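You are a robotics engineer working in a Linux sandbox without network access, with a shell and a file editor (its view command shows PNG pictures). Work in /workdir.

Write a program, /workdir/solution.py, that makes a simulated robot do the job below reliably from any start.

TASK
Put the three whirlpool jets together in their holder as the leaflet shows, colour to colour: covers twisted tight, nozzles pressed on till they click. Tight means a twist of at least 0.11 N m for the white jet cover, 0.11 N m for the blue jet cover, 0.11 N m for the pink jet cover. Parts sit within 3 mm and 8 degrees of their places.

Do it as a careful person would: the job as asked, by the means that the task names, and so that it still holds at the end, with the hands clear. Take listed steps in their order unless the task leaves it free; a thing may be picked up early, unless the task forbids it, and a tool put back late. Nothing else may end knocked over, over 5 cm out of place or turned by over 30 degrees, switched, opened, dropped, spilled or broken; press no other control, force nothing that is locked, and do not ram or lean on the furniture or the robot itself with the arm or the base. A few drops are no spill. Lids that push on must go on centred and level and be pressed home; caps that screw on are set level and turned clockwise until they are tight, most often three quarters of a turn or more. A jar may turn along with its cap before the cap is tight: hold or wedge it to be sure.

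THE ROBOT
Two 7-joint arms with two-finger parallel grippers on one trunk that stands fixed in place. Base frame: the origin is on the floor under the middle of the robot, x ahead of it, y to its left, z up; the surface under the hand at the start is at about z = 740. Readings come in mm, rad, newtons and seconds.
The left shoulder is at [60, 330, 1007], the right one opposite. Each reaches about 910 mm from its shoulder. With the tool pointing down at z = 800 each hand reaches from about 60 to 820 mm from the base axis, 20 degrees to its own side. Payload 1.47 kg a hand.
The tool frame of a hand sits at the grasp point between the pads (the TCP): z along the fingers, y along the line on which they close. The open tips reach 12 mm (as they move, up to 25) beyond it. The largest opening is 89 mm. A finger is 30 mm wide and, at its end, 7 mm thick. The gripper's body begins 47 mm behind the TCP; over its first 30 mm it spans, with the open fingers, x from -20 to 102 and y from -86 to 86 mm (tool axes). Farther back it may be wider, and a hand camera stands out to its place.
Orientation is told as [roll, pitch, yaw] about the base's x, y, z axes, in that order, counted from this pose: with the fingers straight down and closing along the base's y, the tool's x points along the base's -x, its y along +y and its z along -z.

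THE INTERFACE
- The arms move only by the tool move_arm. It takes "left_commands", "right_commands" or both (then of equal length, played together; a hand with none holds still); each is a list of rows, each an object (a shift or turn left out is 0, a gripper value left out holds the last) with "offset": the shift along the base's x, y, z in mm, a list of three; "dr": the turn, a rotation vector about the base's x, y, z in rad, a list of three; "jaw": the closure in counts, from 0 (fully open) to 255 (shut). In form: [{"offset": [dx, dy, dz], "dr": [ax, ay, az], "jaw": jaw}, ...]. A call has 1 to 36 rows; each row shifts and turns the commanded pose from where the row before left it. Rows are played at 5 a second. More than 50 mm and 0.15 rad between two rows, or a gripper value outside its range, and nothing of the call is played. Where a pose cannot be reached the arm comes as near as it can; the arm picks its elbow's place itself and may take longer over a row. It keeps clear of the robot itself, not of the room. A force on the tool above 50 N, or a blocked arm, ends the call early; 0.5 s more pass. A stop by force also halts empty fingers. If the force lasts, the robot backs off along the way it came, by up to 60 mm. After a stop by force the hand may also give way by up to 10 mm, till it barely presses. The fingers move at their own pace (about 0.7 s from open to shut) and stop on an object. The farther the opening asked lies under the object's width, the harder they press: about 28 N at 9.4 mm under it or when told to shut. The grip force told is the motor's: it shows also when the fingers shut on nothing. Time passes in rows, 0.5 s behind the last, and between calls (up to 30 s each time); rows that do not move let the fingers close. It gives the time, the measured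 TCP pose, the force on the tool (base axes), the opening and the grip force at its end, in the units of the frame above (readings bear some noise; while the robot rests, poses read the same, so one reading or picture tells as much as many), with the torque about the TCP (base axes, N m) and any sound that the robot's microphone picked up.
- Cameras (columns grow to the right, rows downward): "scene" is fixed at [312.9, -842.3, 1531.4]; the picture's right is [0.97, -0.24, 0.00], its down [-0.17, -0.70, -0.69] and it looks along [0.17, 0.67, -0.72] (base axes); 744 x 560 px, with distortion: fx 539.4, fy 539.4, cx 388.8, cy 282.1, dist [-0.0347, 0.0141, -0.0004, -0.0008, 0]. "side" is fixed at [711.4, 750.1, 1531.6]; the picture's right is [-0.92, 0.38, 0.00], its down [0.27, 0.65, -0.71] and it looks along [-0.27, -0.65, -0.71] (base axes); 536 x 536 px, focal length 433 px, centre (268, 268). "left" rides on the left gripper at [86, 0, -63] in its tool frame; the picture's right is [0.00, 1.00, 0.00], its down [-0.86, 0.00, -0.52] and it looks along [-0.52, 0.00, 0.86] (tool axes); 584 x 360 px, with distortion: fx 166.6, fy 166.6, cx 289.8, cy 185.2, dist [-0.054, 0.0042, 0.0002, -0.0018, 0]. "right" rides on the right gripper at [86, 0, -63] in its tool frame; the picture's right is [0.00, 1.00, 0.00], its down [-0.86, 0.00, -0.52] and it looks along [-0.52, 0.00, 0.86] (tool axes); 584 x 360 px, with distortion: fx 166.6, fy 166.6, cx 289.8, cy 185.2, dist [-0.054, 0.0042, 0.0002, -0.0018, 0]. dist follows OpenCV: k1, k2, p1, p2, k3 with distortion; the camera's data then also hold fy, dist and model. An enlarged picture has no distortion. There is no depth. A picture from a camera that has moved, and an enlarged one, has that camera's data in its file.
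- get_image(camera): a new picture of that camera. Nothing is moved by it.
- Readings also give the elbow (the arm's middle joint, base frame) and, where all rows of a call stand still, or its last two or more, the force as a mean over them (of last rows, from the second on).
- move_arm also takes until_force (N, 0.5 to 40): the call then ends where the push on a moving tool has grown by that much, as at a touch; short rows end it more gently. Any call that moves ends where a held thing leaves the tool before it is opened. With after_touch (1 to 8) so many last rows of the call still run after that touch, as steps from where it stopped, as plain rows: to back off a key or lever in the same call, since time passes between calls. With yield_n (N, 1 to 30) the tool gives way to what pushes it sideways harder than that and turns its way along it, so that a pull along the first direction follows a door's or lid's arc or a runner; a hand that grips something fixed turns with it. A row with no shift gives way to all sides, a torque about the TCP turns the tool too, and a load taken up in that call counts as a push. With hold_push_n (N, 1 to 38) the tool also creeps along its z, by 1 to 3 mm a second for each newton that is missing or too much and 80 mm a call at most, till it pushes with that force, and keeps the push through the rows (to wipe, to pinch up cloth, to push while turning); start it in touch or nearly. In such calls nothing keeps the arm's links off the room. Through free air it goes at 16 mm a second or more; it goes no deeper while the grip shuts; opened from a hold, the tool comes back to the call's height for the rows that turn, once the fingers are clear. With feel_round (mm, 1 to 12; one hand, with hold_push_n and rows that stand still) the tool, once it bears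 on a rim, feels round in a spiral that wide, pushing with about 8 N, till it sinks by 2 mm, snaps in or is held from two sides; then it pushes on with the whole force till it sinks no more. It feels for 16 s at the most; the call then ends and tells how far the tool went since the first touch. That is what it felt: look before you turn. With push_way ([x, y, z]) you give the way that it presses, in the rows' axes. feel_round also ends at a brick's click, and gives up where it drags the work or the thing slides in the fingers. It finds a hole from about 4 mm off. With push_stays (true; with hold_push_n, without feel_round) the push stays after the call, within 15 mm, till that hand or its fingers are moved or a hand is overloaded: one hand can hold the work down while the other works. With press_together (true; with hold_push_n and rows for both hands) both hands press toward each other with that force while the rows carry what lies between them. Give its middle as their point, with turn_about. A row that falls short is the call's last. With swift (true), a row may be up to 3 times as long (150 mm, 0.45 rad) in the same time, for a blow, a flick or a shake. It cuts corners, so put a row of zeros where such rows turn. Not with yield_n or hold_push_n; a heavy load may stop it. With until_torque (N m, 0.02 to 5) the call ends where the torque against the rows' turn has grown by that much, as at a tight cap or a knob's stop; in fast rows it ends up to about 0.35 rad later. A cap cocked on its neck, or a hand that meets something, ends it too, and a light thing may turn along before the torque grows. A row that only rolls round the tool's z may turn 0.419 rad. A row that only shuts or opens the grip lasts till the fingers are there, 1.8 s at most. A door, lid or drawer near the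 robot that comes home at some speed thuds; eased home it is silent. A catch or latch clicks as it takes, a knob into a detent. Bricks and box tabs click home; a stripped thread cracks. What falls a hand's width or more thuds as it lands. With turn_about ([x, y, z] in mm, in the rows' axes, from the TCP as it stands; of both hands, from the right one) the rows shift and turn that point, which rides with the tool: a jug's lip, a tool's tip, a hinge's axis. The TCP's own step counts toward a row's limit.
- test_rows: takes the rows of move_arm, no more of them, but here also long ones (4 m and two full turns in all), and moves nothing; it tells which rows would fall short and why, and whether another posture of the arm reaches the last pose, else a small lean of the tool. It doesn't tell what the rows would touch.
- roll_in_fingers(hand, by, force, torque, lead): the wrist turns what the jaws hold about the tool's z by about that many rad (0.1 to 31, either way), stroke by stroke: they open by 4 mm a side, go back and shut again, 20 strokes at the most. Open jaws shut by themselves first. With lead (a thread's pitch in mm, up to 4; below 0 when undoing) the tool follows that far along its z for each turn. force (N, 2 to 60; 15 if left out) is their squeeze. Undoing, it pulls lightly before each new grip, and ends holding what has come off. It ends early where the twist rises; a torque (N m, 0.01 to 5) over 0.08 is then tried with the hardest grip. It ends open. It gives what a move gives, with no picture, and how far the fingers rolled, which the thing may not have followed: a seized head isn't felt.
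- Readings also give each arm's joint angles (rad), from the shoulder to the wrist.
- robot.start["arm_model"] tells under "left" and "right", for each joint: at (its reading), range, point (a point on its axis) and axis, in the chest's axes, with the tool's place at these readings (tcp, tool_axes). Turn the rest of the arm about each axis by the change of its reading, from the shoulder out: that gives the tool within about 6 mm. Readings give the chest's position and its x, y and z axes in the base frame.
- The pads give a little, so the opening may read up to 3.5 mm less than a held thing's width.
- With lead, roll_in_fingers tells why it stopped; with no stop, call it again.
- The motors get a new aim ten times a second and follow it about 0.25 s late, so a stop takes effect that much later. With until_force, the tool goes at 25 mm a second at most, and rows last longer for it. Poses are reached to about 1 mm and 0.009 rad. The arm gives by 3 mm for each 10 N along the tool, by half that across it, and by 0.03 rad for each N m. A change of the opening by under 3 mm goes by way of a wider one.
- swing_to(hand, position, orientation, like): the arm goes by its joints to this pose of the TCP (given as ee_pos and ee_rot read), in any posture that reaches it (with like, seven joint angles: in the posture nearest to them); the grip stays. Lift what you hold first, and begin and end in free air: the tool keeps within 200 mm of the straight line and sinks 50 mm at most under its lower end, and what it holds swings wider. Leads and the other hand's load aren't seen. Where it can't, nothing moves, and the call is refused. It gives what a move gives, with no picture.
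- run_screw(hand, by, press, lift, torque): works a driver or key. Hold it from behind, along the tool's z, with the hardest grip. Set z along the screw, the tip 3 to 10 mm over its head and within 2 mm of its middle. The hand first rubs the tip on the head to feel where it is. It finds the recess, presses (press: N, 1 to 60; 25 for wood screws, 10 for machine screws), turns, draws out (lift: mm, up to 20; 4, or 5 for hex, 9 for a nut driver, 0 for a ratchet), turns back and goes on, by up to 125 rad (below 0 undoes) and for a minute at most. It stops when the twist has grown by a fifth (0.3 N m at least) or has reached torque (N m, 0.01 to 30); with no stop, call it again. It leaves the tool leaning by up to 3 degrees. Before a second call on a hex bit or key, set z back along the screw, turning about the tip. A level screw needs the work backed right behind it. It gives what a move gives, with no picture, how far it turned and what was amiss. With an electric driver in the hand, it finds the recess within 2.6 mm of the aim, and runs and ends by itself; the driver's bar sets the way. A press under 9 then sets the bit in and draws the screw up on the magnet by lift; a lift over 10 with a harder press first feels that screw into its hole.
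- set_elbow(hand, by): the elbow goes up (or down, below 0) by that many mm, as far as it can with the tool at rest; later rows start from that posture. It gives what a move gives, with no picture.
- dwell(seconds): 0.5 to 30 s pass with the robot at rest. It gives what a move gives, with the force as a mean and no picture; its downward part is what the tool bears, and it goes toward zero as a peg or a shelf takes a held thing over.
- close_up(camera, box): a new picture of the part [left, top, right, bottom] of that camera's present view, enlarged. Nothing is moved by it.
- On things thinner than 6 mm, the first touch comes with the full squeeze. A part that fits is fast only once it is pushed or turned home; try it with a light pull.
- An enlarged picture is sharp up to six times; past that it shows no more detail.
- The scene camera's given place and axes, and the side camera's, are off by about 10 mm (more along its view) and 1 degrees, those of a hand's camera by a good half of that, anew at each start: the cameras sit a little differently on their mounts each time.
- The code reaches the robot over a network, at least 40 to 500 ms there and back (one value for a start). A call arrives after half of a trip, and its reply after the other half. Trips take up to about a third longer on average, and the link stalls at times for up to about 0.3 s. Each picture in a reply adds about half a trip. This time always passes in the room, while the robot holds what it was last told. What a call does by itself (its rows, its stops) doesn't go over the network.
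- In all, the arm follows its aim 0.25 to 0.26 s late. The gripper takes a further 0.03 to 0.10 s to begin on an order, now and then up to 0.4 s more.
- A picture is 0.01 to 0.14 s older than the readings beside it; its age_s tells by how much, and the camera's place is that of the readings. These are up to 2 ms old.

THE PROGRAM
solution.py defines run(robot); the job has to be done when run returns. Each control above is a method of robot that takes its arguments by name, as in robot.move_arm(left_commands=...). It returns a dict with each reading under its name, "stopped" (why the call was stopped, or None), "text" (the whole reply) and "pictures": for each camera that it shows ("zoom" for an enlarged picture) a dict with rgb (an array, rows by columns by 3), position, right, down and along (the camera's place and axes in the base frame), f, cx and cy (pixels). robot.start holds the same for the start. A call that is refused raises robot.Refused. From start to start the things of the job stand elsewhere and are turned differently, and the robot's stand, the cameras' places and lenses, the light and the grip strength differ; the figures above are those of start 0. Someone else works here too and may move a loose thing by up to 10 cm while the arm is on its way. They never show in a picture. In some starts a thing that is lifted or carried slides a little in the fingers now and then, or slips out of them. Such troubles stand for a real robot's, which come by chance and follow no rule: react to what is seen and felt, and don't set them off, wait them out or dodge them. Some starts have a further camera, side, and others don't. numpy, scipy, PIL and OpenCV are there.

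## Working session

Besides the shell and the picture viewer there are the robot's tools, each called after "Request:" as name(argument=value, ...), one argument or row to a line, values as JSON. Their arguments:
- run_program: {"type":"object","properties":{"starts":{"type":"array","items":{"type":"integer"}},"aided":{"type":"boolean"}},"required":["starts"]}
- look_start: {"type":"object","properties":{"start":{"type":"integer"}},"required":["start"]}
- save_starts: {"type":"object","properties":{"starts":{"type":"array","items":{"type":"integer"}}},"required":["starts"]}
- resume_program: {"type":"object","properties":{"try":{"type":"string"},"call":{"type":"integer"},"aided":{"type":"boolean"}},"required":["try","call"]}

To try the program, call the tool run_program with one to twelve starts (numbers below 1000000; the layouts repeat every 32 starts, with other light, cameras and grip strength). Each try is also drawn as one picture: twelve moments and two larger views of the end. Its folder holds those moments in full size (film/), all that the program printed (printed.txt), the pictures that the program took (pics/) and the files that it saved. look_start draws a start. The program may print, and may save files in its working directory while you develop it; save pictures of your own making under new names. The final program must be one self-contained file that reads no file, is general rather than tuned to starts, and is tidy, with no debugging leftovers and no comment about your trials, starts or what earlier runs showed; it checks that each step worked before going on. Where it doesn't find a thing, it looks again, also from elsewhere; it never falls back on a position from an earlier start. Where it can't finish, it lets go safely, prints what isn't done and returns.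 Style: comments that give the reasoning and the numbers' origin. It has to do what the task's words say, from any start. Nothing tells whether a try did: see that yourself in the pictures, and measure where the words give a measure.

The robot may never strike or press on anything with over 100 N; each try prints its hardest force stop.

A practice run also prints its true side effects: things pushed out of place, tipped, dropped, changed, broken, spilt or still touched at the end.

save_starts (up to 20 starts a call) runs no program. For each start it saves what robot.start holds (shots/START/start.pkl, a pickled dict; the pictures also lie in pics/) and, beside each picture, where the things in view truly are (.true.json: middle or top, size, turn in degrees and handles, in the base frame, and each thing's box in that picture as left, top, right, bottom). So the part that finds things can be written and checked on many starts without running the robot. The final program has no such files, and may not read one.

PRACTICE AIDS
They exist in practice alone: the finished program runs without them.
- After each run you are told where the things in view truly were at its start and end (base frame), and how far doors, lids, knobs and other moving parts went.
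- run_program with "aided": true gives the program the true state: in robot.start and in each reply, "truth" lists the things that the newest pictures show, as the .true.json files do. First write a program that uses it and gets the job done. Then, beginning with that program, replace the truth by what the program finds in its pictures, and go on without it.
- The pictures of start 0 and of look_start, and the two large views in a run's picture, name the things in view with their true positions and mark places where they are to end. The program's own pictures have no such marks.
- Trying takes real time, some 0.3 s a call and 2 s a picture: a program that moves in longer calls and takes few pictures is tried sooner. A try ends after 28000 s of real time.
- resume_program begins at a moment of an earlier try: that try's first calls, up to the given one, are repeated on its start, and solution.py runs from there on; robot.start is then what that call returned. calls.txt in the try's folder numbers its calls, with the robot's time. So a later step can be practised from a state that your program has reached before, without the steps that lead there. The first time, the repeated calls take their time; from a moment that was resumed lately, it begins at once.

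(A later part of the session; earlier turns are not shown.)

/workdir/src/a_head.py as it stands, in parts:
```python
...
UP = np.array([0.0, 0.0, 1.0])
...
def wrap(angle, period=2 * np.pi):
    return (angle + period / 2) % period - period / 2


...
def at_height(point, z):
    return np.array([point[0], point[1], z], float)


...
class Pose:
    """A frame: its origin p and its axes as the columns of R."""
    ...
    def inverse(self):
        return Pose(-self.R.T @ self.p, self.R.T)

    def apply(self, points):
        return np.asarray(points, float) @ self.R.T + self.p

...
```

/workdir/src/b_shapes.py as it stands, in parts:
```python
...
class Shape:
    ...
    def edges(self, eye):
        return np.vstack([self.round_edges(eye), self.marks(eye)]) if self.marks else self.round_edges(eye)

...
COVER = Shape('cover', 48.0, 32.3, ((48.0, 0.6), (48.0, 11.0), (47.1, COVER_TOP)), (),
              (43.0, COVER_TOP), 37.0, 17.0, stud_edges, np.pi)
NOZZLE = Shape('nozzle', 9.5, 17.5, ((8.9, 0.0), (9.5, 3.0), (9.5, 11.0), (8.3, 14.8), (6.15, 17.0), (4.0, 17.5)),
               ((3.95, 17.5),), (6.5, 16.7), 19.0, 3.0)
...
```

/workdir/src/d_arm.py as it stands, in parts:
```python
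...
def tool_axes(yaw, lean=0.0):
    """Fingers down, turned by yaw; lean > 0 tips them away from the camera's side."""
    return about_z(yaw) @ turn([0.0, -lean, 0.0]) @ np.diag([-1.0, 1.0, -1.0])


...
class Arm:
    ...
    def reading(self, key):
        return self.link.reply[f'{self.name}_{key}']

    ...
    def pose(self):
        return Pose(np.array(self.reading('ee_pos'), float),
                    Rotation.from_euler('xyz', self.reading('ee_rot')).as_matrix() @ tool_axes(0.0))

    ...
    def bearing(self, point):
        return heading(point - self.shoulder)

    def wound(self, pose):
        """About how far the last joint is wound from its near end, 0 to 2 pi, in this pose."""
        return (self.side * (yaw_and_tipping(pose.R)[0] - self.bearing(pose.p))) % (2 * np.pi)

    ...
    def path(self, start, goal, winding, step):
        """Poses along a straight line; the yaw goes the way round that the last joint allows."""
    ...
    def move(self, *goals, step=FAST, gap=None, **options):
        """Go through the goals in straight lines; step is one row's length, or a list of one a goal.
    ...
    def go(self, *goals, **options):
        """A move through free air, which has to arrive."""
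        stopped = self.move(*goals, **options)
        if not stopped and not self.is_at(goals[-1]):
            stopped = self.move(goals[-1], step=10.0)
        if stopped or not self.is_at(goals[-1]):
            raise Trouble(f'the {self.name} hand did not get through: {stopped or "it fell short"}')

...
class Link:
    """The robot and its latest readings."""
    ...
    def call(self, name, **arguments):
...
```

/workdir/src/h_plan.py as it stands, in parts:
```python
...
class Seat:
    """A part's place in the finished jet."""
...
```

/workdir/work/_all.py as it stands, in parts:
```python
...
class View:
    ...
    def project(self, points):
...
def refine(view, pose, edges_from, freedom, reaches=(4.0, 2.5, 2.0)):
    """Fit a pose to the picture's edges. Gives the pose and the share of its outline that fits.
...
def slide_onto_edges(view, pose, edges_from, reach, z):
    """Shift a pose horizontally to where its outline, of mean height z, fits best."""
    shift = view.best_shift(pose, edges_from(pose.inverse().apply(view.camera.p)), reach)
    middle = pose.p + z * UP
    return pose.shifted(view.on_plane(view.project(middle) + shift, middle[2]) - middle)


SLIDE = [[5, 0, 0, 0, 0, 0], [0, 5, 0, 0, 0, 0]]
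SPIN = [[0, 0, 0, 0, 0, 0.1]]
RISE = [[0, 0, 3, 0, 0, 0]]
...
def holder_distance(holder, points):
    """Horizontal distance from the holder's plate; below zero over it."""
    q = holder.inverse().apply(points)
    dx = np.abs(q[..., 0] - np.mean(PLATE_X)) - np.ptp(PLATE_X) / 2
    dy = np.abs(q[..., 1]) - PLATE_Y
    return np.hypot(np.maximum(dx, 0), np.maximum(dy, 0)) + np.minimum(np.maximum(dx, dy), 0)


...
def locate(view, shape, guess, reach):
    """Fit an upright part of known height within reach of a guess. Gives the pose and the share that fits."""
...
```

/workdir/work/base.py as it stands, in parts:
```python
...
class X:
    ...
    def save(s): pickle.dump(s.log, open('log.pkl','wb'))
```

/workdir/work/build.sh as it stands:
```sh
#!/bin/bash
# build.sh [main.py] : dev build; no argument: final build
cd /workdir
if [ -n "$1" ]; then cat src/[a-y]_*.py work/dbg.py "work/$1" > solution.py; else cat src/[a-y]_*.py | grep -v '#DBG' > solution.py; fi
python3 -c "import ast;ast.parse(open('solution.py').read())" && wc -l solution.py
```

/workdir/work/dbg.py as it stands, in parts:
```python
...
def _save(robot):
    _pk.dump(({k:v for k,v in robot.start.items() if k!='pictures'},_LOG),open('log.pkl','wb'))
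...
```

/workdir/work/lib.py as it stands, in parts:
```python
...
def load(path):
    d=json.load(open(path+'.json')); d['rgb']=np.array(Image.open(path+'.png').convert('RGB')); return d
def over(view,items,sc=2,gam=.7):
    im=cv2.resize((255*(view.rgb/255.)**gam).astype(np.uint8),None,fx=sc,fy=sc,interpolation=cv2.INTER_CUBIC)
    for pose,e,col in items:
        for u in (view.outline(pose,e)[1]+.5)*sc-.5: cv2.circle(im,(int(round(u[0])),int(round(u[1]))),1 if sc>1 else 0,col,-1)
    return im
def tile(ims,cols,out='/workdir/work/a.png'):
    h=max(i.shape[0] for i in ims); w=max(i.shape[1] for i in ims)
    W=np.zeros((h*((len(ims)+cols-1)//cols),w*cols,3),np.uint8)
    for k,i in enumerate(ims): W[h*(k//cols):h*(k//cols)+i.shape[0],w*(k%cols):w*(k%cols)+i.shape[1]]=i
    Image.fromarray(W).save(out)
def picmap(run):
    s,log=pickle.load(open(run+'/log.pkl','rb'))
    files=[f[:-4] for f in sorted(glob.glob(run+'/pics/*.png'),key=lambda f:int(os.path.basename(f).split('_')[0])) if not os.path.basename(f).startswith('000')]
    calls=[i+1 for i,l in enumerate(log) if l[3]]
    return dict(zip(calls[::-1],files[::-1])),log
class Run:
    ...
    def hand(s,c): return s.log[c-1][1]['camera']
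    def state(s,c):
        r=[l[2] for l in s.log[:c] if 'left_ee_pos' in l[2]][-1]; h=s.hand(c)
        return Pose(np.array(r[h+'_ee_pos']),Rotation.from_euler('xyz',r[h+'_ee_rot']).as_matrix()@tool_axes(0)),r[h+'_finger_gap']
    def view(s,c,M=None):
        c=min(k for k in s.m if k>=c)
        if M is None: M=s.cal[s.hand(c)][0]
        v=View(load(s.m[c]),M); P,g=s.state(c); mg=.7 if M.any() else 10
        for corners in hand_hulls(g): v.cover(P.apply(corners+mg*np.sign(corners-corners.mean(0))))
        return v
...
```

```bash
cd /workdir && cat > work/t14.py <<'E'
import sys; sys.path.insert(0,'/workdir/work')
from lib import *
np.set_printoptions(precision=3,suppress=True,linewidth=170)
s,log=pickle.load(open('runs/012_start9/log.pkl','rb'))
for h in ('left','right'):
    m=s['arm_model'][h]
    for k in m: print(h,k,np.array(m[k]).tolist())
for st,cs in ((1,(146,148,150,151)),(9,(139,141,142)),(12,(290,291,293))):
    s,log=pickle.load(open('runs/012_start%d/log.pkl'%st,'rb'))
    for c in cs:
        n,a,r,_=log[c-1]; h='left' if 'left_commands' in a else 'right'
        print(st,c,h,r[h+'_ee_pos'],r[h+'_joint angles'],r[h+'_elbow'])
print(r['text'][-700:])
E
python3 work/t14.py
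```

```text
left at [0.68365, -0.28257, -0.25621, 2.14239, -0.07383, 1.27374, -2.68292]
left range [[-3.05433, 3.05433], [-2.02458, 2.05949], [-3.05433, 3.05433], [-0.05236, 3.15905], [-3.05433, 3.05433], [-1.65806, 3.10669], [-3.05433, 3.05433]]
left point [[60.0, 330.0, 0.0], [60.0, 330.0, 0.0], [-3.3, 381.6, 281.4], [42.9, 361.1, 295.5], [359.3, 211.1, 269.2], [359.3, 211.1, 269.2], [427.4, 177.4, 172.2]]
left axis [[0.0, 0.0, -1.0], [0.6317, 0.7752, 0.0], [0.2161, -0.1761, -0.9604], [0.4225, 0.9036, -0.0706], [-0.8572, 0.4236, 0.2928], [0.443, 0.8965, 0.0], [0.0001, 0.0, 1.0]]
left slides [False, False, False, False, False, False, False]
left tcp [427.4, 177.4, 22.4]
left tool_axes [[-1.0, 0.0004, 0.0001], [0.0004, 1.0, 0.0], [-0.0001, 0.0, -1.0]]
right at [1.69838, -0.64246, -1.02311, 1.9073, -0.53739, 1.60099, -2.38045]
right range [[-3.05433, 3.05433], [-2.02458, 2.05949], [-3.05433, 3.05433], [-0.05236, 3.15905], [-3.05433, 3.05433], [-1.65806, 3.10669], [-3.05433, 3.05433]]
right point [[60.0, -330.0, 0.0], [60.0, -330.0, 0.0], [82.4, -504.1, 234.6], [124.0, -476.7, 251.0], [397.9, -270.8, 327.8], [397.9, -270.8, 327.8], [453.0, -218.4, 230.8]]
right axis [[0.0, 0.0, 1.0], [-0.9919, -0.1273, 0.0], [0.0763, -0.5942, 0.8007], [-0.6035, 0.6117, 0.5115], [0.724, 0.6891, 0.0301], [-0.6894, 0.7244, -0.0002], [0.0001, -0.0001, -1.0]]
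right slides [False, False, False, False, False, False, False]
right tcp [453.0, -218.4, 81.1]
right tool_axes [[-1.0, 0.0005, -0.0001], [0.0005, 1.0, -0.0001], [0.0001, -0.0001, -1.0]]
1 146 left [628.4, 238.7, 789.8] [2.407, -1.051, -1.957, 1.707, -1.059, 1.169, -2.112] [289.9, 469.0, 1133.1]
1 148 left [652.0, -0.3, 811.5] [3.053, -1.429, -1.644, 1.072, -1.415, 1.576, -1.375] [356.4, 304.3, 1046.3]
1 150 left [621.8, -30.0, 809.2] [3.063, -1.487, -1.548, 1.154, -1.506, 1.625, -1.276] [354.1, 300.9, 1029.8]
1 151 left [610.5, -39.6, 807.1] [3.058, -1.492, -1.548, 1.19, -1.501, 1.613, -1.237] [355.4, 299.6, 1031.6]
9 139 right [648.2, -105.0, 774.6] [2.913, -0.986, -2.293, 1.454, -0.794, 1.065, 0.785] [327.7, -352.3, 1141.3]
9 141 right [525.4, 87.7, 819.4] [3.06, -1.429, -1.573, 1.417, -1.431, 1.59, 1.337] [353.6, -299.8, 1049.1]
9 142 right [525.5, 88.0, 819.4] [3.061, -1.426, -1.574, 1.415, -1.429, 1.588, 1.337] [348.4, -301.6, 1048.8]
12 290 right [622.6, -286.9, 836.6] [2.225, -1.527, -1.415, 1.709, -1.504, 1.719, -1.124] [280.3, -530.2, 1027.7]
12 291 right [567.7, 52.8, 840.9] [3.025, -1.475, -1.466, 1.337, -1.503, 1.695, -0.609] [356.6, -313.8, 1041.1]
12 293 right [564.7, 65.2, 839.6] [3.06, -1.37, -1.602, 1.307, -1.37, 1.595, -0.614] [350.5, -300.2, 1064.4]
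s: [0.449, -0.785, -0.67, 2.58, -0.476, 1.262, -2.244]
left_elbow: [-87.8, 435.5, 1244.0]
right_ee_pos: [564.7, 65.2, 839.6]
right_ee_rot: [0.0, -0.002, -1.305]
right_contact_force: [-0.4, -0.1, -1.1]
right_moment: [0.01, 0.02, -0.02]
right_finger_gap: 36.8
right_grasp_force: 23.0
right_joint angles: [3.06, -1.37, -1.602, 1.307, -1.37, 1.595, -0.614]
right_elbow: [350.5, -300.2, 1064.4]
right hand out of reach, approached as far as the arm can: row 2 (row 2: joint 1 at its end (1 is at the shoulder); short by 10.0 mm and 0.0 rad)
right joints allow a turn about the tool's z of: [3.665, -2.443]
chest position: [-0.2, 0.1, 1006.9]
chest axes: [[1.0, 0.0, 0.0], [0.0, 1.0, 0.0], [0.0, 0.0, 1.0]]
```

```bash
cd /workdir && cat > work/t15.py <<'E'
import sys; sys.path.insert(0,'/workdir/work')
from lib import *
def plot(runs):
  W=np.full((220*len(runs),1500,3),255,np.uint8)
  for i,run in enumerate(runs):
    s,log=pickle.load(open('runs/%s/log.pkl'%run,'rb'))
    for h,x0 in (('left',0),('right',750)):
        R=[r for n,a,r,_ in log if h+'_commands' in a or a.get('hand')==h]; sd=1 if h=='left' else -1
        J=np.array([r[h+'_joint angles'] for r in R]); P=np.array([r[h+'_ee_pos'] for r in R])
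        yaw=np.array([r[h+'_ee_rot'][2] for r in R]); b=np.arctan2(P[:,1]-sd*330,P[:,0]-60)
        err=wrap(J[:,6]+np.pi-sd*(yaw-b)); dist=np.hypot(P[:,0]-60,P[:,1]-sd*330)
        for k in range(-3,4): cv2.line(W,(x0,220*i+110-33*k),(x0+740,220*i+110-33*k),(200,200,200) if k else (0,0,0))
        for v,c in ((J[:,0],(255,0,0)),(J[:,2],(0,160,0)),(J[:,6],(0,0,255)),(err*3,(200,0,200)),(dist/100-7,(255,160,0))):
            cv2.polylines(W,[np.column_stack([x0+np.arange(len(v))*740/max(len(v),100),220*i+110-33*v]).astype(np.int32)],False,c)
  Image.fromarray(W).save('work/a.png')
plot(sys.argv[1:])
E
python3 work/t15.py 012_start0 012_start1 012_start9 012_start12 && echo ok
```

```text
ok
```

View /workdir/work/a.png

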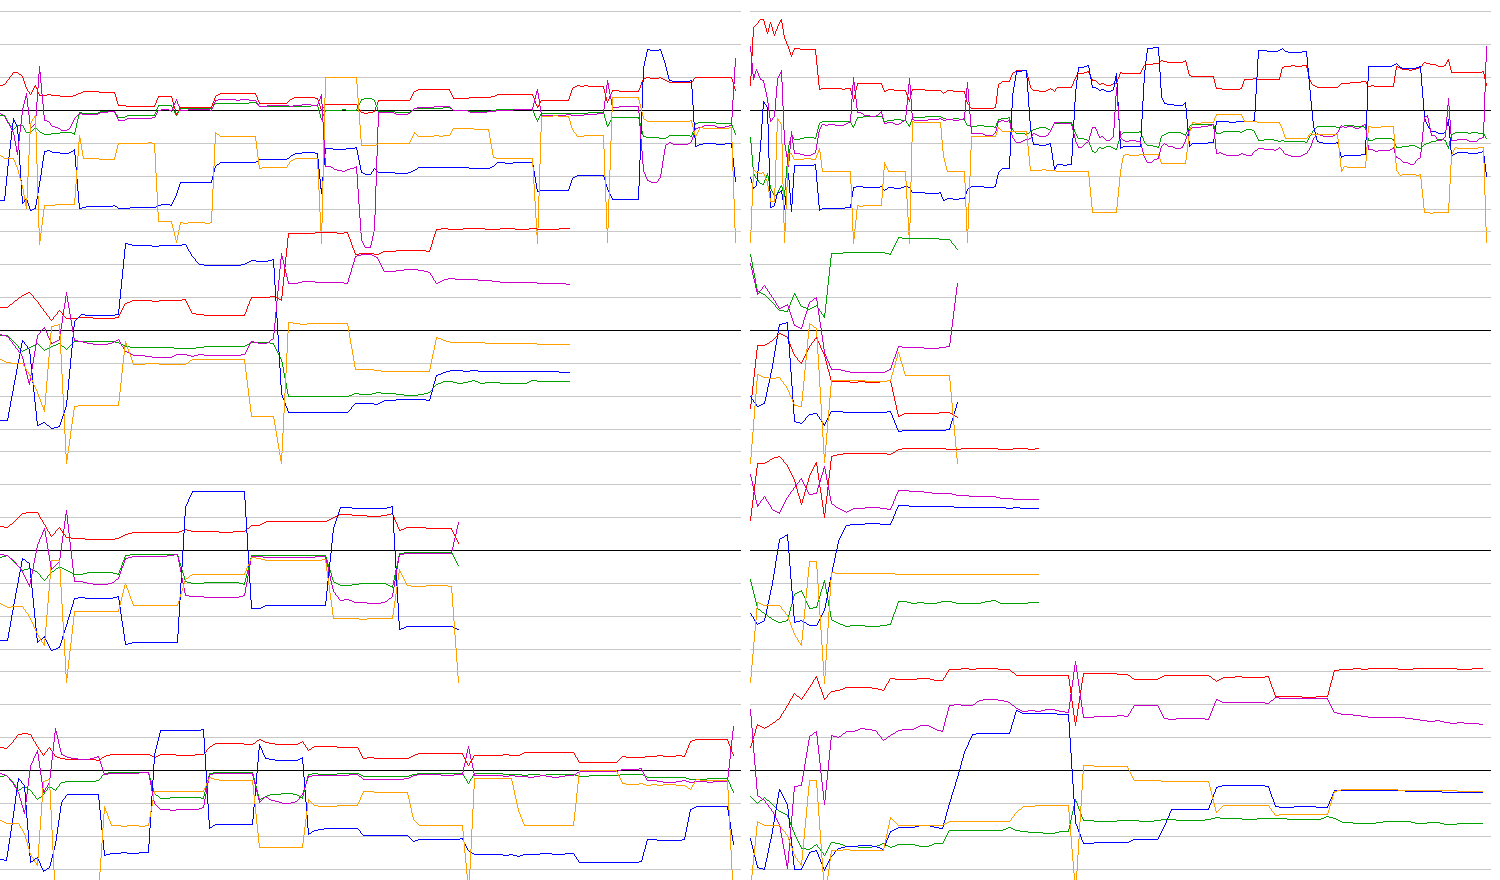

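```bash
cd /workdir && cat > work/m6.py <<'E'
def run(robot):
  try:
    link=Link(robot); L,R=link.arms
    def show(t,a): print(t,'t%.0f'%link.reply['clock'],np.round(a.reading('joint angles'),2).tolist(),np.round(a.pose.p-a.aim.p,1).tolist(),'werr %.2f'%(a.winding-a.wound(a.pose)),link.reply.get('stopped') or '')
    def at(a,x,y,z,w): p=np.array([x,a.side*y,z],float); return Pose(p,tool_axes(a.bearing(p)+a.side*w))
    L.go(at(L,340,430,960,.5))
    a=R; show('start',a)
    a.move(at(a,340,430,960,.5)); show('rest',a)
    a.move(at(a,600,100,900,3.1)); show('far',a)
    link.call('set_elbow',hand=a.name,by=80); show('elbow',a); print(link.reply['text'][-330:-130])
    g=at(a,450,250,1000,1.0); a.move(g); show('mid',a)
    def swing(a,g):
        link.call('swing_to',hand=a.name,position=g.p.tolist(),orientation=Rotation.from_matrix(g.R@tool_axes(0).T).as_euler('xyz').tolist(),like=[-a.side*a.bearing(g.p),0,0,2.0,0,1.2,a.wound(g)-np.pi]); a.aim=g; show('swing',a)
    swing(a,g)
    for x,y,z,w,e in ((600,100,850,3.1,0),(340,430,960,.5,0),(700,300,850,5.5,0),(340,430,850,5.5,1),(700,200,850,.5,0),(340,430,960,.5,1),(600,100,850,5.5,1),(340,330,850,.5,1),(600,0,850,5.5,0)):
        a.move(at(a,x,y,z,w)); show('go %d %d %.1f'%(x,y,w),a)
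        if e: link.call('set_elbow',hand=a.name,by=80); show('   elbow',a)
  finally: _save(robot)
E
bash work/build.sh m6.py
```

```text
1502 solution.py
```

Request:
run_program(
  starts=[9],
)

```text
start 9: the program ran to its end; ended at 72 s after 20 calls; force stops 0; side effects: none; picture: runs/013_start9/film.png
truly, at the start (base frame, mm): white jet housing middle [547.0, 497.0, 756.0], turned 45.0 degrees; ceramic bush middle [648.0, -105.0, 744.0], turned 41.0 degrees; impeller middle [673.0, 274.0, 752.0], turned -177.0 degrees; blue jet housing middle [550.0, 302.0, 756.0], turned 173.0 degrees; ceramic bush middle [653.0, -197.0, 744.0], turned -148.0 degrees; impeller middle [374.0, -18.0, 752.0], turned -98.0 degrees; pink jet housing middle [682.0, 411.0, 756.0], turned 180.0 degrees; ceramic bush middle [789.0, 317.0, 744.0], turned -7.0 degrees; impeller middle [840.0, 255.0, 752.0], turned -34.0 degrees; white jet cover middle [654.0, -298.0, 756.0], turned -132.0 degrees; white nozzle middle [849.0, -334.0, 749.0], turned 50.0 degrees; white nozzle middle [740.0, -154.0, 749.0], turned -57.0 degrees; blue jet cover middle [588.0, -469.0, 756.0], turned 51.0 degrees; blue nozzle middle [716.0, 77.0, 749.0], turned 137.0 degrees; blue nozzle middle [645.0, 17.0, 749.0], turned 118.0 degrees; pink jet cover middle [462.0, -307.0, 756.0], turned 43.0 degrees
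truly, at the end (base frame, mm): white jet housing middle [547.0, 497.0, 756.0], turned 45.0 degrees; ceramic bush middle [648.0, -105.0, 744.0], turned 41.0 degrees; impeller middle [673.0, 274.0, 752.0], turned -177.0 degrees; blue jet housing middle [550.0, 302.0, 756.0], turned 173.0 degrees; ceramic bush middle [653.0, -197.0, 744.0], turned -148.0 degrees; impeller middle [374.0, -18.0, 752.0], turned -98.0 degrees; pink jet housing middle [682.0, 411.0, 756.0], turned 180.0 degrees; ceramic bush middle [789.0, 317.0, 744.0], turned -7.0 degrees; impeller middle [840.0, 255.0, 752.0], turned -34.0 degrees; white jet cover middle [654.0, -298.0, 756.0], turned -132.0 degrees; white nozzle middle [849.0, -334.0, 749.0], turned 50.0 degrees; white nozzle middle [740.0, -154.0, 749.0], turned -57.0 degrees; blue jet cover middle [588.0, -469.0, 756.0], turned 51.0 degrees; blue nozzle middle [716.0, 77.0, 749.0], turned 137.0 degrees; blue nozzle middle [645.0, 17.0, 749.0], turned 118.0 degrees; pink jet cover middle [462.0, -307.0, 756.0], turned 43.0 degrees
start t2 [1.7, -0.64, -1.02, 1.91, -0.54, 1.6, -2.38] [0.0, 0.2, 0.1] werr 0.48 
rest t4 [0.87, -1.11, -0.9, 2.53, -0.78, 1.52, -1.9] [0.1, 0.4, 0.0] werr 0.75 
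far t8 [1.17, 0.72, -1.02, 1.59, 0.64, 1.21, -0.43] [1.2, 1.0, -1.4] werr -0.39 
elbow t10 [0.64, 0.47, -0.29, 1.63, 0.15, 1.06, -0.14] [1.3, 1.1, -1.4] werr -0.10 
.02, 0.01]
right_finger_gap: 88.6
right_grasp_force: 0.0
right_joint angles: [0.639, 0.473, -0.286, 1.627, 0.148, 1.065, -0.14]
right_elbow: [212.4, -236.0, 1246.2]
right hand out of reach, approached
mid t13 [0.5, -0.27, -0.27, 2.22, -0.08, 1.18, -2.08] [0.7, 0.5, -1.0] werr 0.07 
swing t15 [0.2, -0.26, -0.0, 2.22, -0.0, 1.18, -2.14] [-0.1, -0.2, -0.1] werr 0.00 
go 600 100 3.1 t18 [0.39, 0.51, 0.01, 1.7, -0.01, 0.94, -0.03] [0.2, 0.3, -0.1] werr 0.01 
go 340 430 0.5 t22 [0.07, -0.65, -0.36, 2.6, -0.23, 1.17, -2.43] [-0.2, -0.5, 0.1] werr 0.21 
go 700 300 5.5 t30 [0.23, 0.71, -0.26, 1.38, 0.19, 1.08, 2.25] [-0.7, -1.9, 1.0] werr -0.10 
go 340 430 5.5 t33 [0.07, -0.44, -0.45, 2.79, -0.27, 0.77, 2.55] [-0.5, -2.0, 1.2] werr 0.20 
   elbow t34 [-0.29, -0.4, -0.07, 2.8, -0.04, 0.75, 2.37] [-0.1, -1.9, 1.2] werr 0.03 
go 700 200 0.5 t43 [-0.05, 0.78, 0.38, 1.3, -0.29, 1.12, -2.49] [-0.3, -0.1, 2.2] werr 0.15 
go 340 430 0.5 t47 [-0.47, -0.61, 0.1, 2.6, 0.07, 1.16, -2.72] [-1.8, -0.2, 2.1] werr -0.07 
   elbow t48 [-0.47, -0.61, 0.1, 2.6, 0.07, 1.16, -2.72] [-1.3, -0.1, 2.1] werr -0.07 
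go 600 100 5.5 t55 [-0.1, 0.59, 0.61, 1.68, -0.39, 1.0, 2.6] [-0.6, -1.6, 3.3] werr 0.25 
   elbow t56 [-0.0, 0.56, 0.49, 1.69, -0.3, 0.97, 2.54] [-0.4, -1.7, 3.4] werr 0.19 
go 340 330 0.5 t63 [-0.28, -0.52, 0.3, 2.86, 0.21, 0.79, -2.81] [-1.1, -2.3, 3.4] werr -0.16 
   elbow t64 [-0.28, -0.52, 0.3, 2.86, 0.21, 0.79, -2.81] [-0.8, -2.3, 3.4] werr -0.16 
go 600 0 5.5 t72 [0.24, 0.7, 0.42, 1.44, -0.3, 1.07, 2.52] [-1.7, -2.8, 3.5] werr 0.17
```

```bash
cd /workdir && grep -hE "^(=====|GRASP|SEE|HELD|LOAD|LINED|SUNK|FELT|TWIST|PRESS|RING|SET|TROUBLE)" runs/012_start0/debug.txt | sed -E 's/ yaw\/tip.*wound/ w/; s/, /,/g; s/stretch ([0-9]+)\.[0-9]+/s\1/; s/\[0.0,0.0,0.0\]$//' | awk '/^LOAD/{n++; if(n%2==1){printf "%s %s |", $3,$4; next} else {print " free",$3,$4,$5; next}} {print}' | cut -c1-110 | sed -n '1,215p' | awk 'NR<30 || NR>48'
```

```text
===== housing 2 0 59
GRASP left housing [454.36,448.25,740.32] w 1.995 s336 cost 2.326
SEE housing 0.933 moved [1.0,-0.48,0.0] yaw 1.295
HELD [0.07,-0.21,39.07] gap 5.6
0.868 [0.38,-0.65,0.0] | free 0.9 [0.07,-0.64,0.1] [-0.0,-0.01,0.0]
RING 1.0 [0.0,-0.6,0.0] 0.002
0.788 [-0.88,0.7,0.0] | free 0.881 [-1.13,0.75,0.37] [-0.0,-0.0,-0.0]
LINED [-0.17,-0.15,10.8]
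SUNK [0.73,0.15,3.8]
FELT [-0.36,1.31,-0.39]
SEE housing 0.787 moved [-0.31,1.05,0.0] yaw 1.634
===== housing 0 0 82
GRASP left housing [659.21,354.32,740.32] w 0.257 s524 cost 11.358
SEE housing 0.967 moved [0.22,-0.93,0.0] yaw 0.046
HELD [-0.22,-0.55,38.98] gap 6.0
0.966 [0.18,-0.05,-0.0] | free 0.966 [0.2,-0.05,0.06] [-0.0,0.0,-0.0]
SET [371.98,142.93,740.42]
GRASP right housing [371.98,142.93,740.32] w 1.786 s490 cost 2.349
SEE housing 0.127 moved [18.88,-3.63,0.0] yaw 0.0
GRASP right housing [313.71,158.72,738.71] w 1.907 s474 cost 2.05
SEE housing 0.947 moved [0.12,0.15,0.0] yaw -0.074
HELD [0.43,-0.79,37.99] gap 6.2
0.877 [-0.04,-0.17,0.0] | free 0.869 [-0.06,-0.17,0.21] [-0.0,0.0,-0.0]
RING 0.897 [-0.43,-0.24,0.0] 0.005
0.835 [-0.11,0.61,0.0] | free 0.811 [0.01,0.61,0.05] 
LINED [0.41,-0.39,10.9]
SUNK [0.3,0.39,0.5]
SEE housing 0.887 moved [0.35,0.24,0.0] yaw 0.235
===== housing 1 0 126
===== bush 0 0 169
GRASP right bush [404.03,-102.85,740.32] w 0.845 s336 cost 0.946
SEE bush 0.948 moved [-2.35,0.49,0.0] yaw 0.0
HELD [0.05,-0.3,26.29] gap 15.5
0.959 [-0.05,0.32,0.0] | free 0.952 [-0.53,0.36,0.42] [-0.0,-0.0,-0.0]
SEE housing 0.893 moved [-0.19,-0.26,0.0] yaw 0.04
0.986 [0.22,-0.57,-0.0] | free 0.979 [-0.43,-0.49,0.61] 
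LINED [-0.35,-0.44,31.4]
SUNK [0.06,0.38,0.6]
SEE bush 0.848 moved [0.53,-0.5,0.0] yaw 0.0
===== bush 1 0 190
GRASP left bush [847.31,159.38,740.32] w 2.564 s616 cost 17.697
SEE bush 0.895 moved [-0.74,-0.46,0.0] yaw 0.0
HELD [-12.47,-0.85,30.2] gap 15.4
0.871 [-0.12,-0.97,0.0] | free 0.788 [-2.54,-0.96,2.9] [0.0,0.13,0.0]
SET [643.67,191.63,739.33]
GRASP left bush [643.67,191.63,740.32] w 1.266 s523 cost 0.704
SEE bush 0.9 moved [0.26,-0.18,0.0] yaw 0.0
HELD [0.19,-0.19,26.88] gap 15.2
0.993 [-0.27,-0.7,0.0] | free 0.993 [0.61,-0.77,-0.84] [-0.0,0.01,-0.0]
SEE housing 0.913 moved [-0.27,-1.39,0.0] yaw -0.037
0.958 [-0.13,0.16,-0.0] | free 0.979 [0.78,0.12,-0.85] [-0.0,0.01,-0.0]
LINED [0.32,-0.03,31.7]
SUNK [0.73,0.24,0.2]
SEE bush 0.89 moved [0.23,0.05,0.0] yaw 0.0
===== impeller 2 0 227
GRASP left impeller [663.66,110.68,740.32] w 1.396 s566 cost 0.337
SEE impeller 0.848 moved [-0.16,-0.79,0.0] yaw 0.0
HELD [0.25,-0.73,40.57] gap 15.3
0.8 [0.17,-0.84,0.0] | free 0.82 [0.07,-0.85,0.2] [0.0,0.0,-0.0]
SEE housing 0.877 moved [0.28,-0.98,0.0] yaw 0.285
0.768 [0.04,-0.02,0.0] | free 0.72 [0.06,-0.01,0.08] [-0.0,0.0,-0.0]
LINED [-0.67,0.15,23.3]
SUNK [-0.07,-0.65,0.6]
SEE impeller 0.795 moved [0.05,-0.12,0.0] yaw 0.0
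===== impeller 0 0 251
GRASP right impeller [653.75,-32.98,740.32] w 0.726 s588 cost 1.462
SEE impeller 0.867 moved [-1.77,-0.43,0.0] yaw 0.0
HELD [0.55,-0.16,40.39] gap 15.3
0.824 [-0.13,0.02,0.0] | free 0.831 [0.31,0.02,0.12] [0.0,0.02,-0.0]
SEE housing 0.939 moved [-0.1,-0.76,0.0] yaw 0.334
0.83 [0.04,0.24,0.0] | free 0.844 [0.6,0.24,0.02] [0.0,0.02,-0.0]
LINED [0.21,-0.54,23.1]
SUNK [0.41,-0.54,0.3]
SEE impeller 0.867 moved [0.52,-0.39,0.0] yaw 0.0
===== impeller 1 0 273
GRASP left impeller [725.9,183.8,740.32] w 0.74 s606 cost 2.321
SEE impeller 0.857 moved [0.02,-1.35,0.0] yaw 0.0
HELD [-0.01,-0.0,39.78] gap 16.0
0.81 [-0.29,-0.35,0.0] | free 0.822 [-0.42,-0.36,0.12] [-0.0,-0.0,-0.0]
SEE housing 0.97 moved [-0.27,-1.12,0.0] yaw 0.325
0.697 [0.15,0.38,0.0] | free 0.717 [-0.17,0.38,-0.08] [-0.0,-0.02,0.0]
LINED [0.3,-0.26,23.0]
SUNK [0.73,0.2,0.4]
SEE impeller 0.852 moved [0.71,0.05,0.0] yaw 0.0
===== cover 2 0 294
GRASP right cover [645.31,-531.38,738.71] w 1.061 s543 cost 2.351
SEE cover 1.0 moved [0.68,-0.24,0.0] yaw -0.006
HELD [0.54,-0.75,40.89] gap 36.8
0.989 [-0.3,-0.75,0.0] | free 0.977 [-0.35,-0.75,0.09] [0.0,-0.0,-0.01]
SEE housing 0.992 moved [0.21,-0.86,0.0] yaw -0.234
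0.919 [0.43,0.67,0.0] | free 0.919 [0.43,0.68,0.1] 
LINED [-0.02,0.24,11.6]
SUNK [0.22,0.58,3.5]
TWIST stopped in row 26 (right hand): the torque grew by the amount asked; the commanded pose is now the measu
SEE cover 0.667 moved [0.06,-0.15,0.0] yaw -1.763
===== cover 0 0 317
GRASP right cover [576.93,-303.51,738.71] w 2.87 s442 cost 0.992
SEE cover 0.878 moved [0.43,-0.74,0.0] yaw 0.007
HELD [-0.29,0.32,42.19] gap 36.7
0.897 [0.25,-0.47,0.0] | free 0.92 [0.1,-0.46,0.2] [0.0,-0.0,-0.0]
SEE housing 0.992 moved [-0.25,-0.55,0.0] yaw 0.149
0.814 [0.64,-0.32,-0.0] | free 0.86 [0.5,-0.31,0.29] [0.0,-0.0,0.0]
LINED [0.17,-0.44,11.69]
SUNK [-0.13,0.26,3.49]
TWIST stopped in row 26 (right hand): the torque grew by the amount asked; the commanded pose is now the measu
SEE cover 0.656 moved [-0.21,-0.85,0.0] yaw -1.619
===== cover 1 0 340
GRASP right cover [419.98,-477.59,738.71] w 4.021 s313 cost 1.757
SEE cover 0.944 moved [-0.73,-0.95,0.0] yaw -0.097
HELD [0.23,0.23,42.79] gap 36.7
0.744 [-0.37,1.32,0.0] | free 0.953 [0.14,0.98,-1.15] [-0.0,-0.0,0.0]
SEE housing 0.984 moved [0.28,-0.6,0.0] yaw -0.671
0.816 [0.55,-1.43,0.0] | free 0.885 [0.32,-1.47,0.4] [0.0,-0.0,-0.0]
LINED [0.1,-0.07,11.46]
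SUNK [-0.0,1.03,3.36]
TWIST stopped in row 26 (right hand): the torque grew by the amount asked; the commanded pose is now the measu
SEE cover 0.844 moved [-0.94,-0.41,0.0] yaw -0.629
===== nozzle 2 1 365
GRASP right nozzle [434.66,52.13,740.32] w 3.932 s462 cost 1.529
SEE nozzle 0.92 moved [-1.88,0.09,0.0] yaw 0.0
HELD [-3.75,0.6,28.7] gap 19.0
0.93 [0.31,-0.32,0.0] | free 0.947 [1.68,-0.34,-0.7] [0.0,0.02,0.0]
SEE cover 0.662 moved [0.24,-0.36,0.0] yaw -1.377
0.746 [0.83,-0.23,0.0] | free 0.92 [2.91,-0.23,-1.24] [-0.0,0.02,0.0]
LINED [-0.19,0.04,10.85]
PRESS [1.16,1.65,1.56] snap
SEE nozzle 0.92 moved [1.23,-0.78,0.0] yaw 0.0
===== nozzle 2 -1 386
GRASP right nozzle [741.6,-264.75,738.71] w 3.237 s534 cost 13.54
SEE nozzle 0.92 moved [0.88,-0.1,0.0] yaw 0.0
HELD [-10.97,-0.36,29.63] gap 18.6
0.836 [1.45,-0.36,-0.0] | free 0.896 [2.78,-0.35,-0.68] [-0.0,0.02,0.0]
SET [676.4,-79.92,739.18]
GRASP right nozzle [676.4,-79.92,738.71] w 5.329 s586 cost 1.623
SEE nozzle 0.887 moved [-0.32,0.24,0.0] yaw 0.0
HELD [-4.0,0.63,28.19] gap 18.4
0.577 [0.38,0.66,0.0] | free 0.982 [2.1,1.15,-1.28] [0.0,0.02,0.0]
SEE cover 0.707 moved [0.89,-0.89,0.0] yaw -1.379
0.973 [-1.05,-0.35,0.0] | free 0.972 [-0.52,-0.36,-0.3] [0.0,0.01,0.0]
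LINED [0.33,0.26,10.86]
PRESS [1.26,0.35,1.78] snap
SEE nozzle 0.967 moved [1.37,2.2,0.0] yaw 0.0
===== nozzle 0 1 420
GRASP right nozzle [655.42,-145.14,740.32] w 3.962 s550 cost 1.156
SEE nozzle 0.94 moved [-2.17,0.83,0.0] yaw 0.0
GRASP right nozzle [653.26,-144.31,738.71] w 2.923 s549 cost 0.751
SEE nozzle 0.9 moved [-0.01,-0.36,0.0] yaw 0.0
HELD [-3.82,-0.23,28.1] gap 18.6
0.885 [0.42,-0.73,-0.0] | free 0.991 [2.13,-0.76,-0.93] [-0.0,0.03,0.0]
SEE cover 0.743 moved [-0.64,-0.39,0.0] yaw -1.698
0.795 [0.17,0.23,0.0] | free 0.982 [2.31,0.25,-1.36] [0.0,0.02,-0.0]
LINED [0.04,-0.14,10.38]
PRESS [0.75,1.21,1.58] snap
SEE nozzle 0.92 moved [0.39,-0.96,0.0] yaw 0.0
===== nozzle 0 -1 443
GRASP right nozzle [702.99,-225.77,740.32] w 4.867 s574 cost 1.451
SEE nozzle 0.893 moved [-2.45,0.93,0.0] yaw 0.0
HELD [-3.46,0.64,28.59] gap 18.7
0.884 [-0.16,0.58,0.0] | free 1.0 [1.81,0.58,-1.17] [-0.0,0.02,0.0]
SEE cover 0.851 moved [-0.33,-1.21,0.0] yaw -1.532
0.807 [-0.1,0.44,0.0] | free 0.991 [2.14,0.45,-1.34] [-0.0,0.03,0.0]
LINED [-0.43,-0.2,10.39]
PRESS [0.42,-0.7,1.7] snap
SEE nozzle 0.98 moved [0.54,1.51,0.0] yaw 0.0
===== nozzle 1 1 464
GRASP right nozzle [419.77,-188.25,740.32] w 2.995 s314 cost 1.234
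SEE nozzle 0.853 moved [-2.03,0.09,0.0] yaw 0.0
HELD [-4.41,-0.56,27.7] gap 18.8
0.894 [0.15,-0.86,0.0] | free 0.973 [1.81,-0.88,-0.84] [-0.0,0.03,0.0]
SEE cover 0.918 moved [-0.25,-0.31,0.0] yaw -0.814
0.823 [-0.67,0.4,0.0] | free 0.982 [2.2,0.41,-1.85] [-0.0,0.02,0.0]
LINED [0.11,-0.9,10.79]
PRESS [1.14,1.01,1.67] snap
SEE nozzle 0.927 moved [0.78,-0.76,0.0] yaw 0.0
===== nozzle 1 -1 487
GRASP left nozzle [740.35,47.43,740.32] w 0.393 s591 cost 14.038
SEE nozzle 0.8 moved [-0.35,-1.5,0.0] yaw 0.0
HELD [11.82,0.57,31.02] gap 18.3
0.793 [-0.13,0.08,0.0] | free 0.938 [1.55,0.12,-1.55] [0.0,0.01,0.0]
SET [675.79,79.56,740.47]
GRASP left nozzle [675.79,79.56,740.32] w 4.882 s588 cost 1.802
SEE nozzle 0.84 moved [0.51,0.59,0.0] yaw 0.0
HELD [-3.61,-0.06,27.26] gap 18.8
0.938 [-0.07,0.48,-0.0] | free 0.991 [1.7,0.49,-1.12] [-0.0,0.03,0.0]
SEE cover 0.789 moved [-0.04,-1.09,0.0] yaw -1.297
0.77 [-0.89,-1.06,0.0] | free 0.991 [0.94,-1.09,-1.18] [0.0,0.02,0.0]
LINED [-0.49,-0.12,11.25]
PRESS [0.47,-1.0,1.94] snap
SEE nozzle 0.953 moved [0.8,0.98,0.0] yaw 0.0
```

```bash
cd /workdir && cat >> work/lib.py <<'E'
def logpics(run,pat):
    """call numbers of the pictures just before debug lines that start with pat"""
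    out=[];last=None
    for l in open('/workdir/runs/'+run+'/debug.txt'):
        if ' pic ' in l: last=int(l.split()[0][1:])
        if l.startswith(pat) and last not in out: out.append(last)
    return out
class JRun(Run):
    def __init__(s,run):
        s.dir='/workdir/runs/'+run; s.m,s.log=picmap(s.dir)
        cp=pickle.load(open(sorted(glob.glob(s.dir+'/cp_*.pkl'))[0],'rb'))
        s.cal={h:(a[0],Pose(a[1],a[2])) for h,a in zip(('left','right'),cp['arms'])}
E
cat > work/t16.py <<'E'
import sys; sys.path.insert(0,'/workdir/work')
from lib import *
R=JRun('012_start0'); ims=[]
for c in logpics('012_start0','LOAD nozzle')[0:2]+logpics('012_start0','LOAD nozzle')[5:7]:
    v=R.view(c); P,g=R.state(c); q=Pose(P.apply([-4,0,28.3]))
    q,s=refine(v,q,NOZZLE.edges,SLIDE,(8,4,2)); im=over(v,[(q,NOZZLE.edges(q.inverse().apply(v.camera.p)),(255,255,0))],sc=2); 
    u=(v.project(q.p+9*UP)*2).astype(int); ims.append(im[max(u[1]-230,0):u[1]+230,u[0]-190:u[0]+190][::-1,::-1])
for c in logpics('012_start0','SEE cover'):
    v=R.view(c); H=R.cal[R.hand(c)][1]; P,g=R.state(c)
    if holder_distance(H,P.p)>0: continue
    ring=int(round((P.p[1]-H.p[1])/125))+1; q=Seat(COVER,ring).pose(H)
    q,s=locate(v,COVER,q,4); q2,s2=refine(v,q,COVER.edges,SLIDE+SPIN+RISE); print(c,R.hand(c),round(s,2),round(s2,2),np.round(q2.p-q.p,2))
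tile(ims,4)
E
python3 work/t16.py | grep -v yaw; grep -h TWIST runs/012_start0/debug.txt | cut -c110-
```

```text
317 right 0.67 0.93 [ 0.14 -0.29  1.06]
340 right 0.66 1.0 [ 0.11 -0.33  0.98]
365 right 0.87 1.0 [-0.06 -0.28  0.72]
377 right 0.62 0.85 [-0.02  0.14  0.98]
411 right 0.69 0.84 [ 0.02 -0.18  0.99]
434 right 0.69 0.81 [-0.05  0.15  0.98]
455 right 0.81 0.84 [ 0.03 -0.16  0.74]
476 right 0.86 0.84 [0.01 0.08 0.46]
513 left 0.75 0.8 [-0.01 -0.17  0.95]
ured one 2.953 0.903 [0.0, -0.01, 0.03]
ured one 2.941 0.802 [0.0, -0.03, 0.02]
ured one 2.96 0.756 [0.04, -0.05, 0.01]
```

View /workdir/work/a.png

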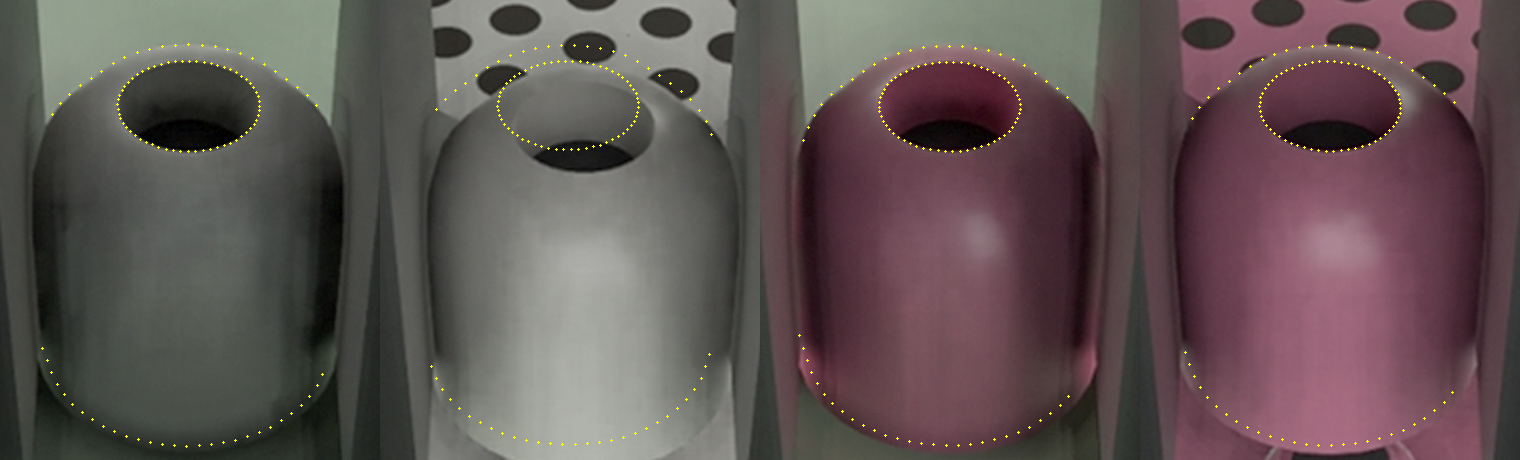

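```bash
cd /workdir && cat > work/t17.py <<'E'
import sys; sys.path.insert(0,'/workdir/work')
from lib import *
import dataclasses
R=JRun('012_start0'); data=[]
for c in logpics('012_start0','LOAD nozzle'):
    v=R.view(c); P,g=R.state(c); H=R.cal[R.hand(c)][1]
    if P.p[2]<775: data.append((v,P,H))
for foot,dz in ((8.9,0),(9.2,0),(9.35,0),(9.5,0),(9.35,.2),(9.35,-.2)):
    S=dataclasses.replace(NOZZLE,profile=((foot,0),(9.5,1.5),(9.5,11.0),(8.3,14.8+dz),(6.15,17.0+dz),(4.0,17.5+dz)),circles=((3.95,17.5+dz),)); out=[]
    for v,P,H in data:
        q=Pose(at_height(P.apply([-4 if P.R[2,2]<-.99 else -10*np.sign(P.R[2,0]),0,28.3]),H.p[2])); q=slide_onto_edges(v,q,S.edges,4,9)
        q,s=refine(v,q,S.edges,SLIDE,(8,4,2)); f,s2=refine(v,q,S.edges,SLIDE+RISE,(8,4,2))
        out.append((s,s2,f.p[2]-q.p[2]))
    print(foot,dz,np.round(np.mean(out,0),2),np.round(np.array(out)[:,2],1))
E
python3 work/t17.py
```

```text
8.9 0 [0.88 0.96 1.35] [0.4 2.3 1.6 1.3 1.4 1.2 1.1 1.5]
9.2 0 [0.92 0.97 0.72] [0.4 1.1 0.9 0.7 0.7 0.5 0.6 0.7]
9.35 0 [0.98 0.97 0.34] [0.1 0.5 0.5 0.3 0.4 0.1 0.4 0.3]
9.5 0 [ 0.97  0.98 -0.04] [-0.2 -0.1  0.1 -0.   0.  -0.2  0.1 -0.1]
9.35 0.2 [ 0.97  0.97 -0.26] [-0.5 -0.  -0.1 -0.3 -0.2 -0.5 -0.2 -0.3]
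9.35 -0.2 [0.88 0.98 0.95] [0.8 1.1 1.1 1.  1.  0.8 1.  1. ]
```

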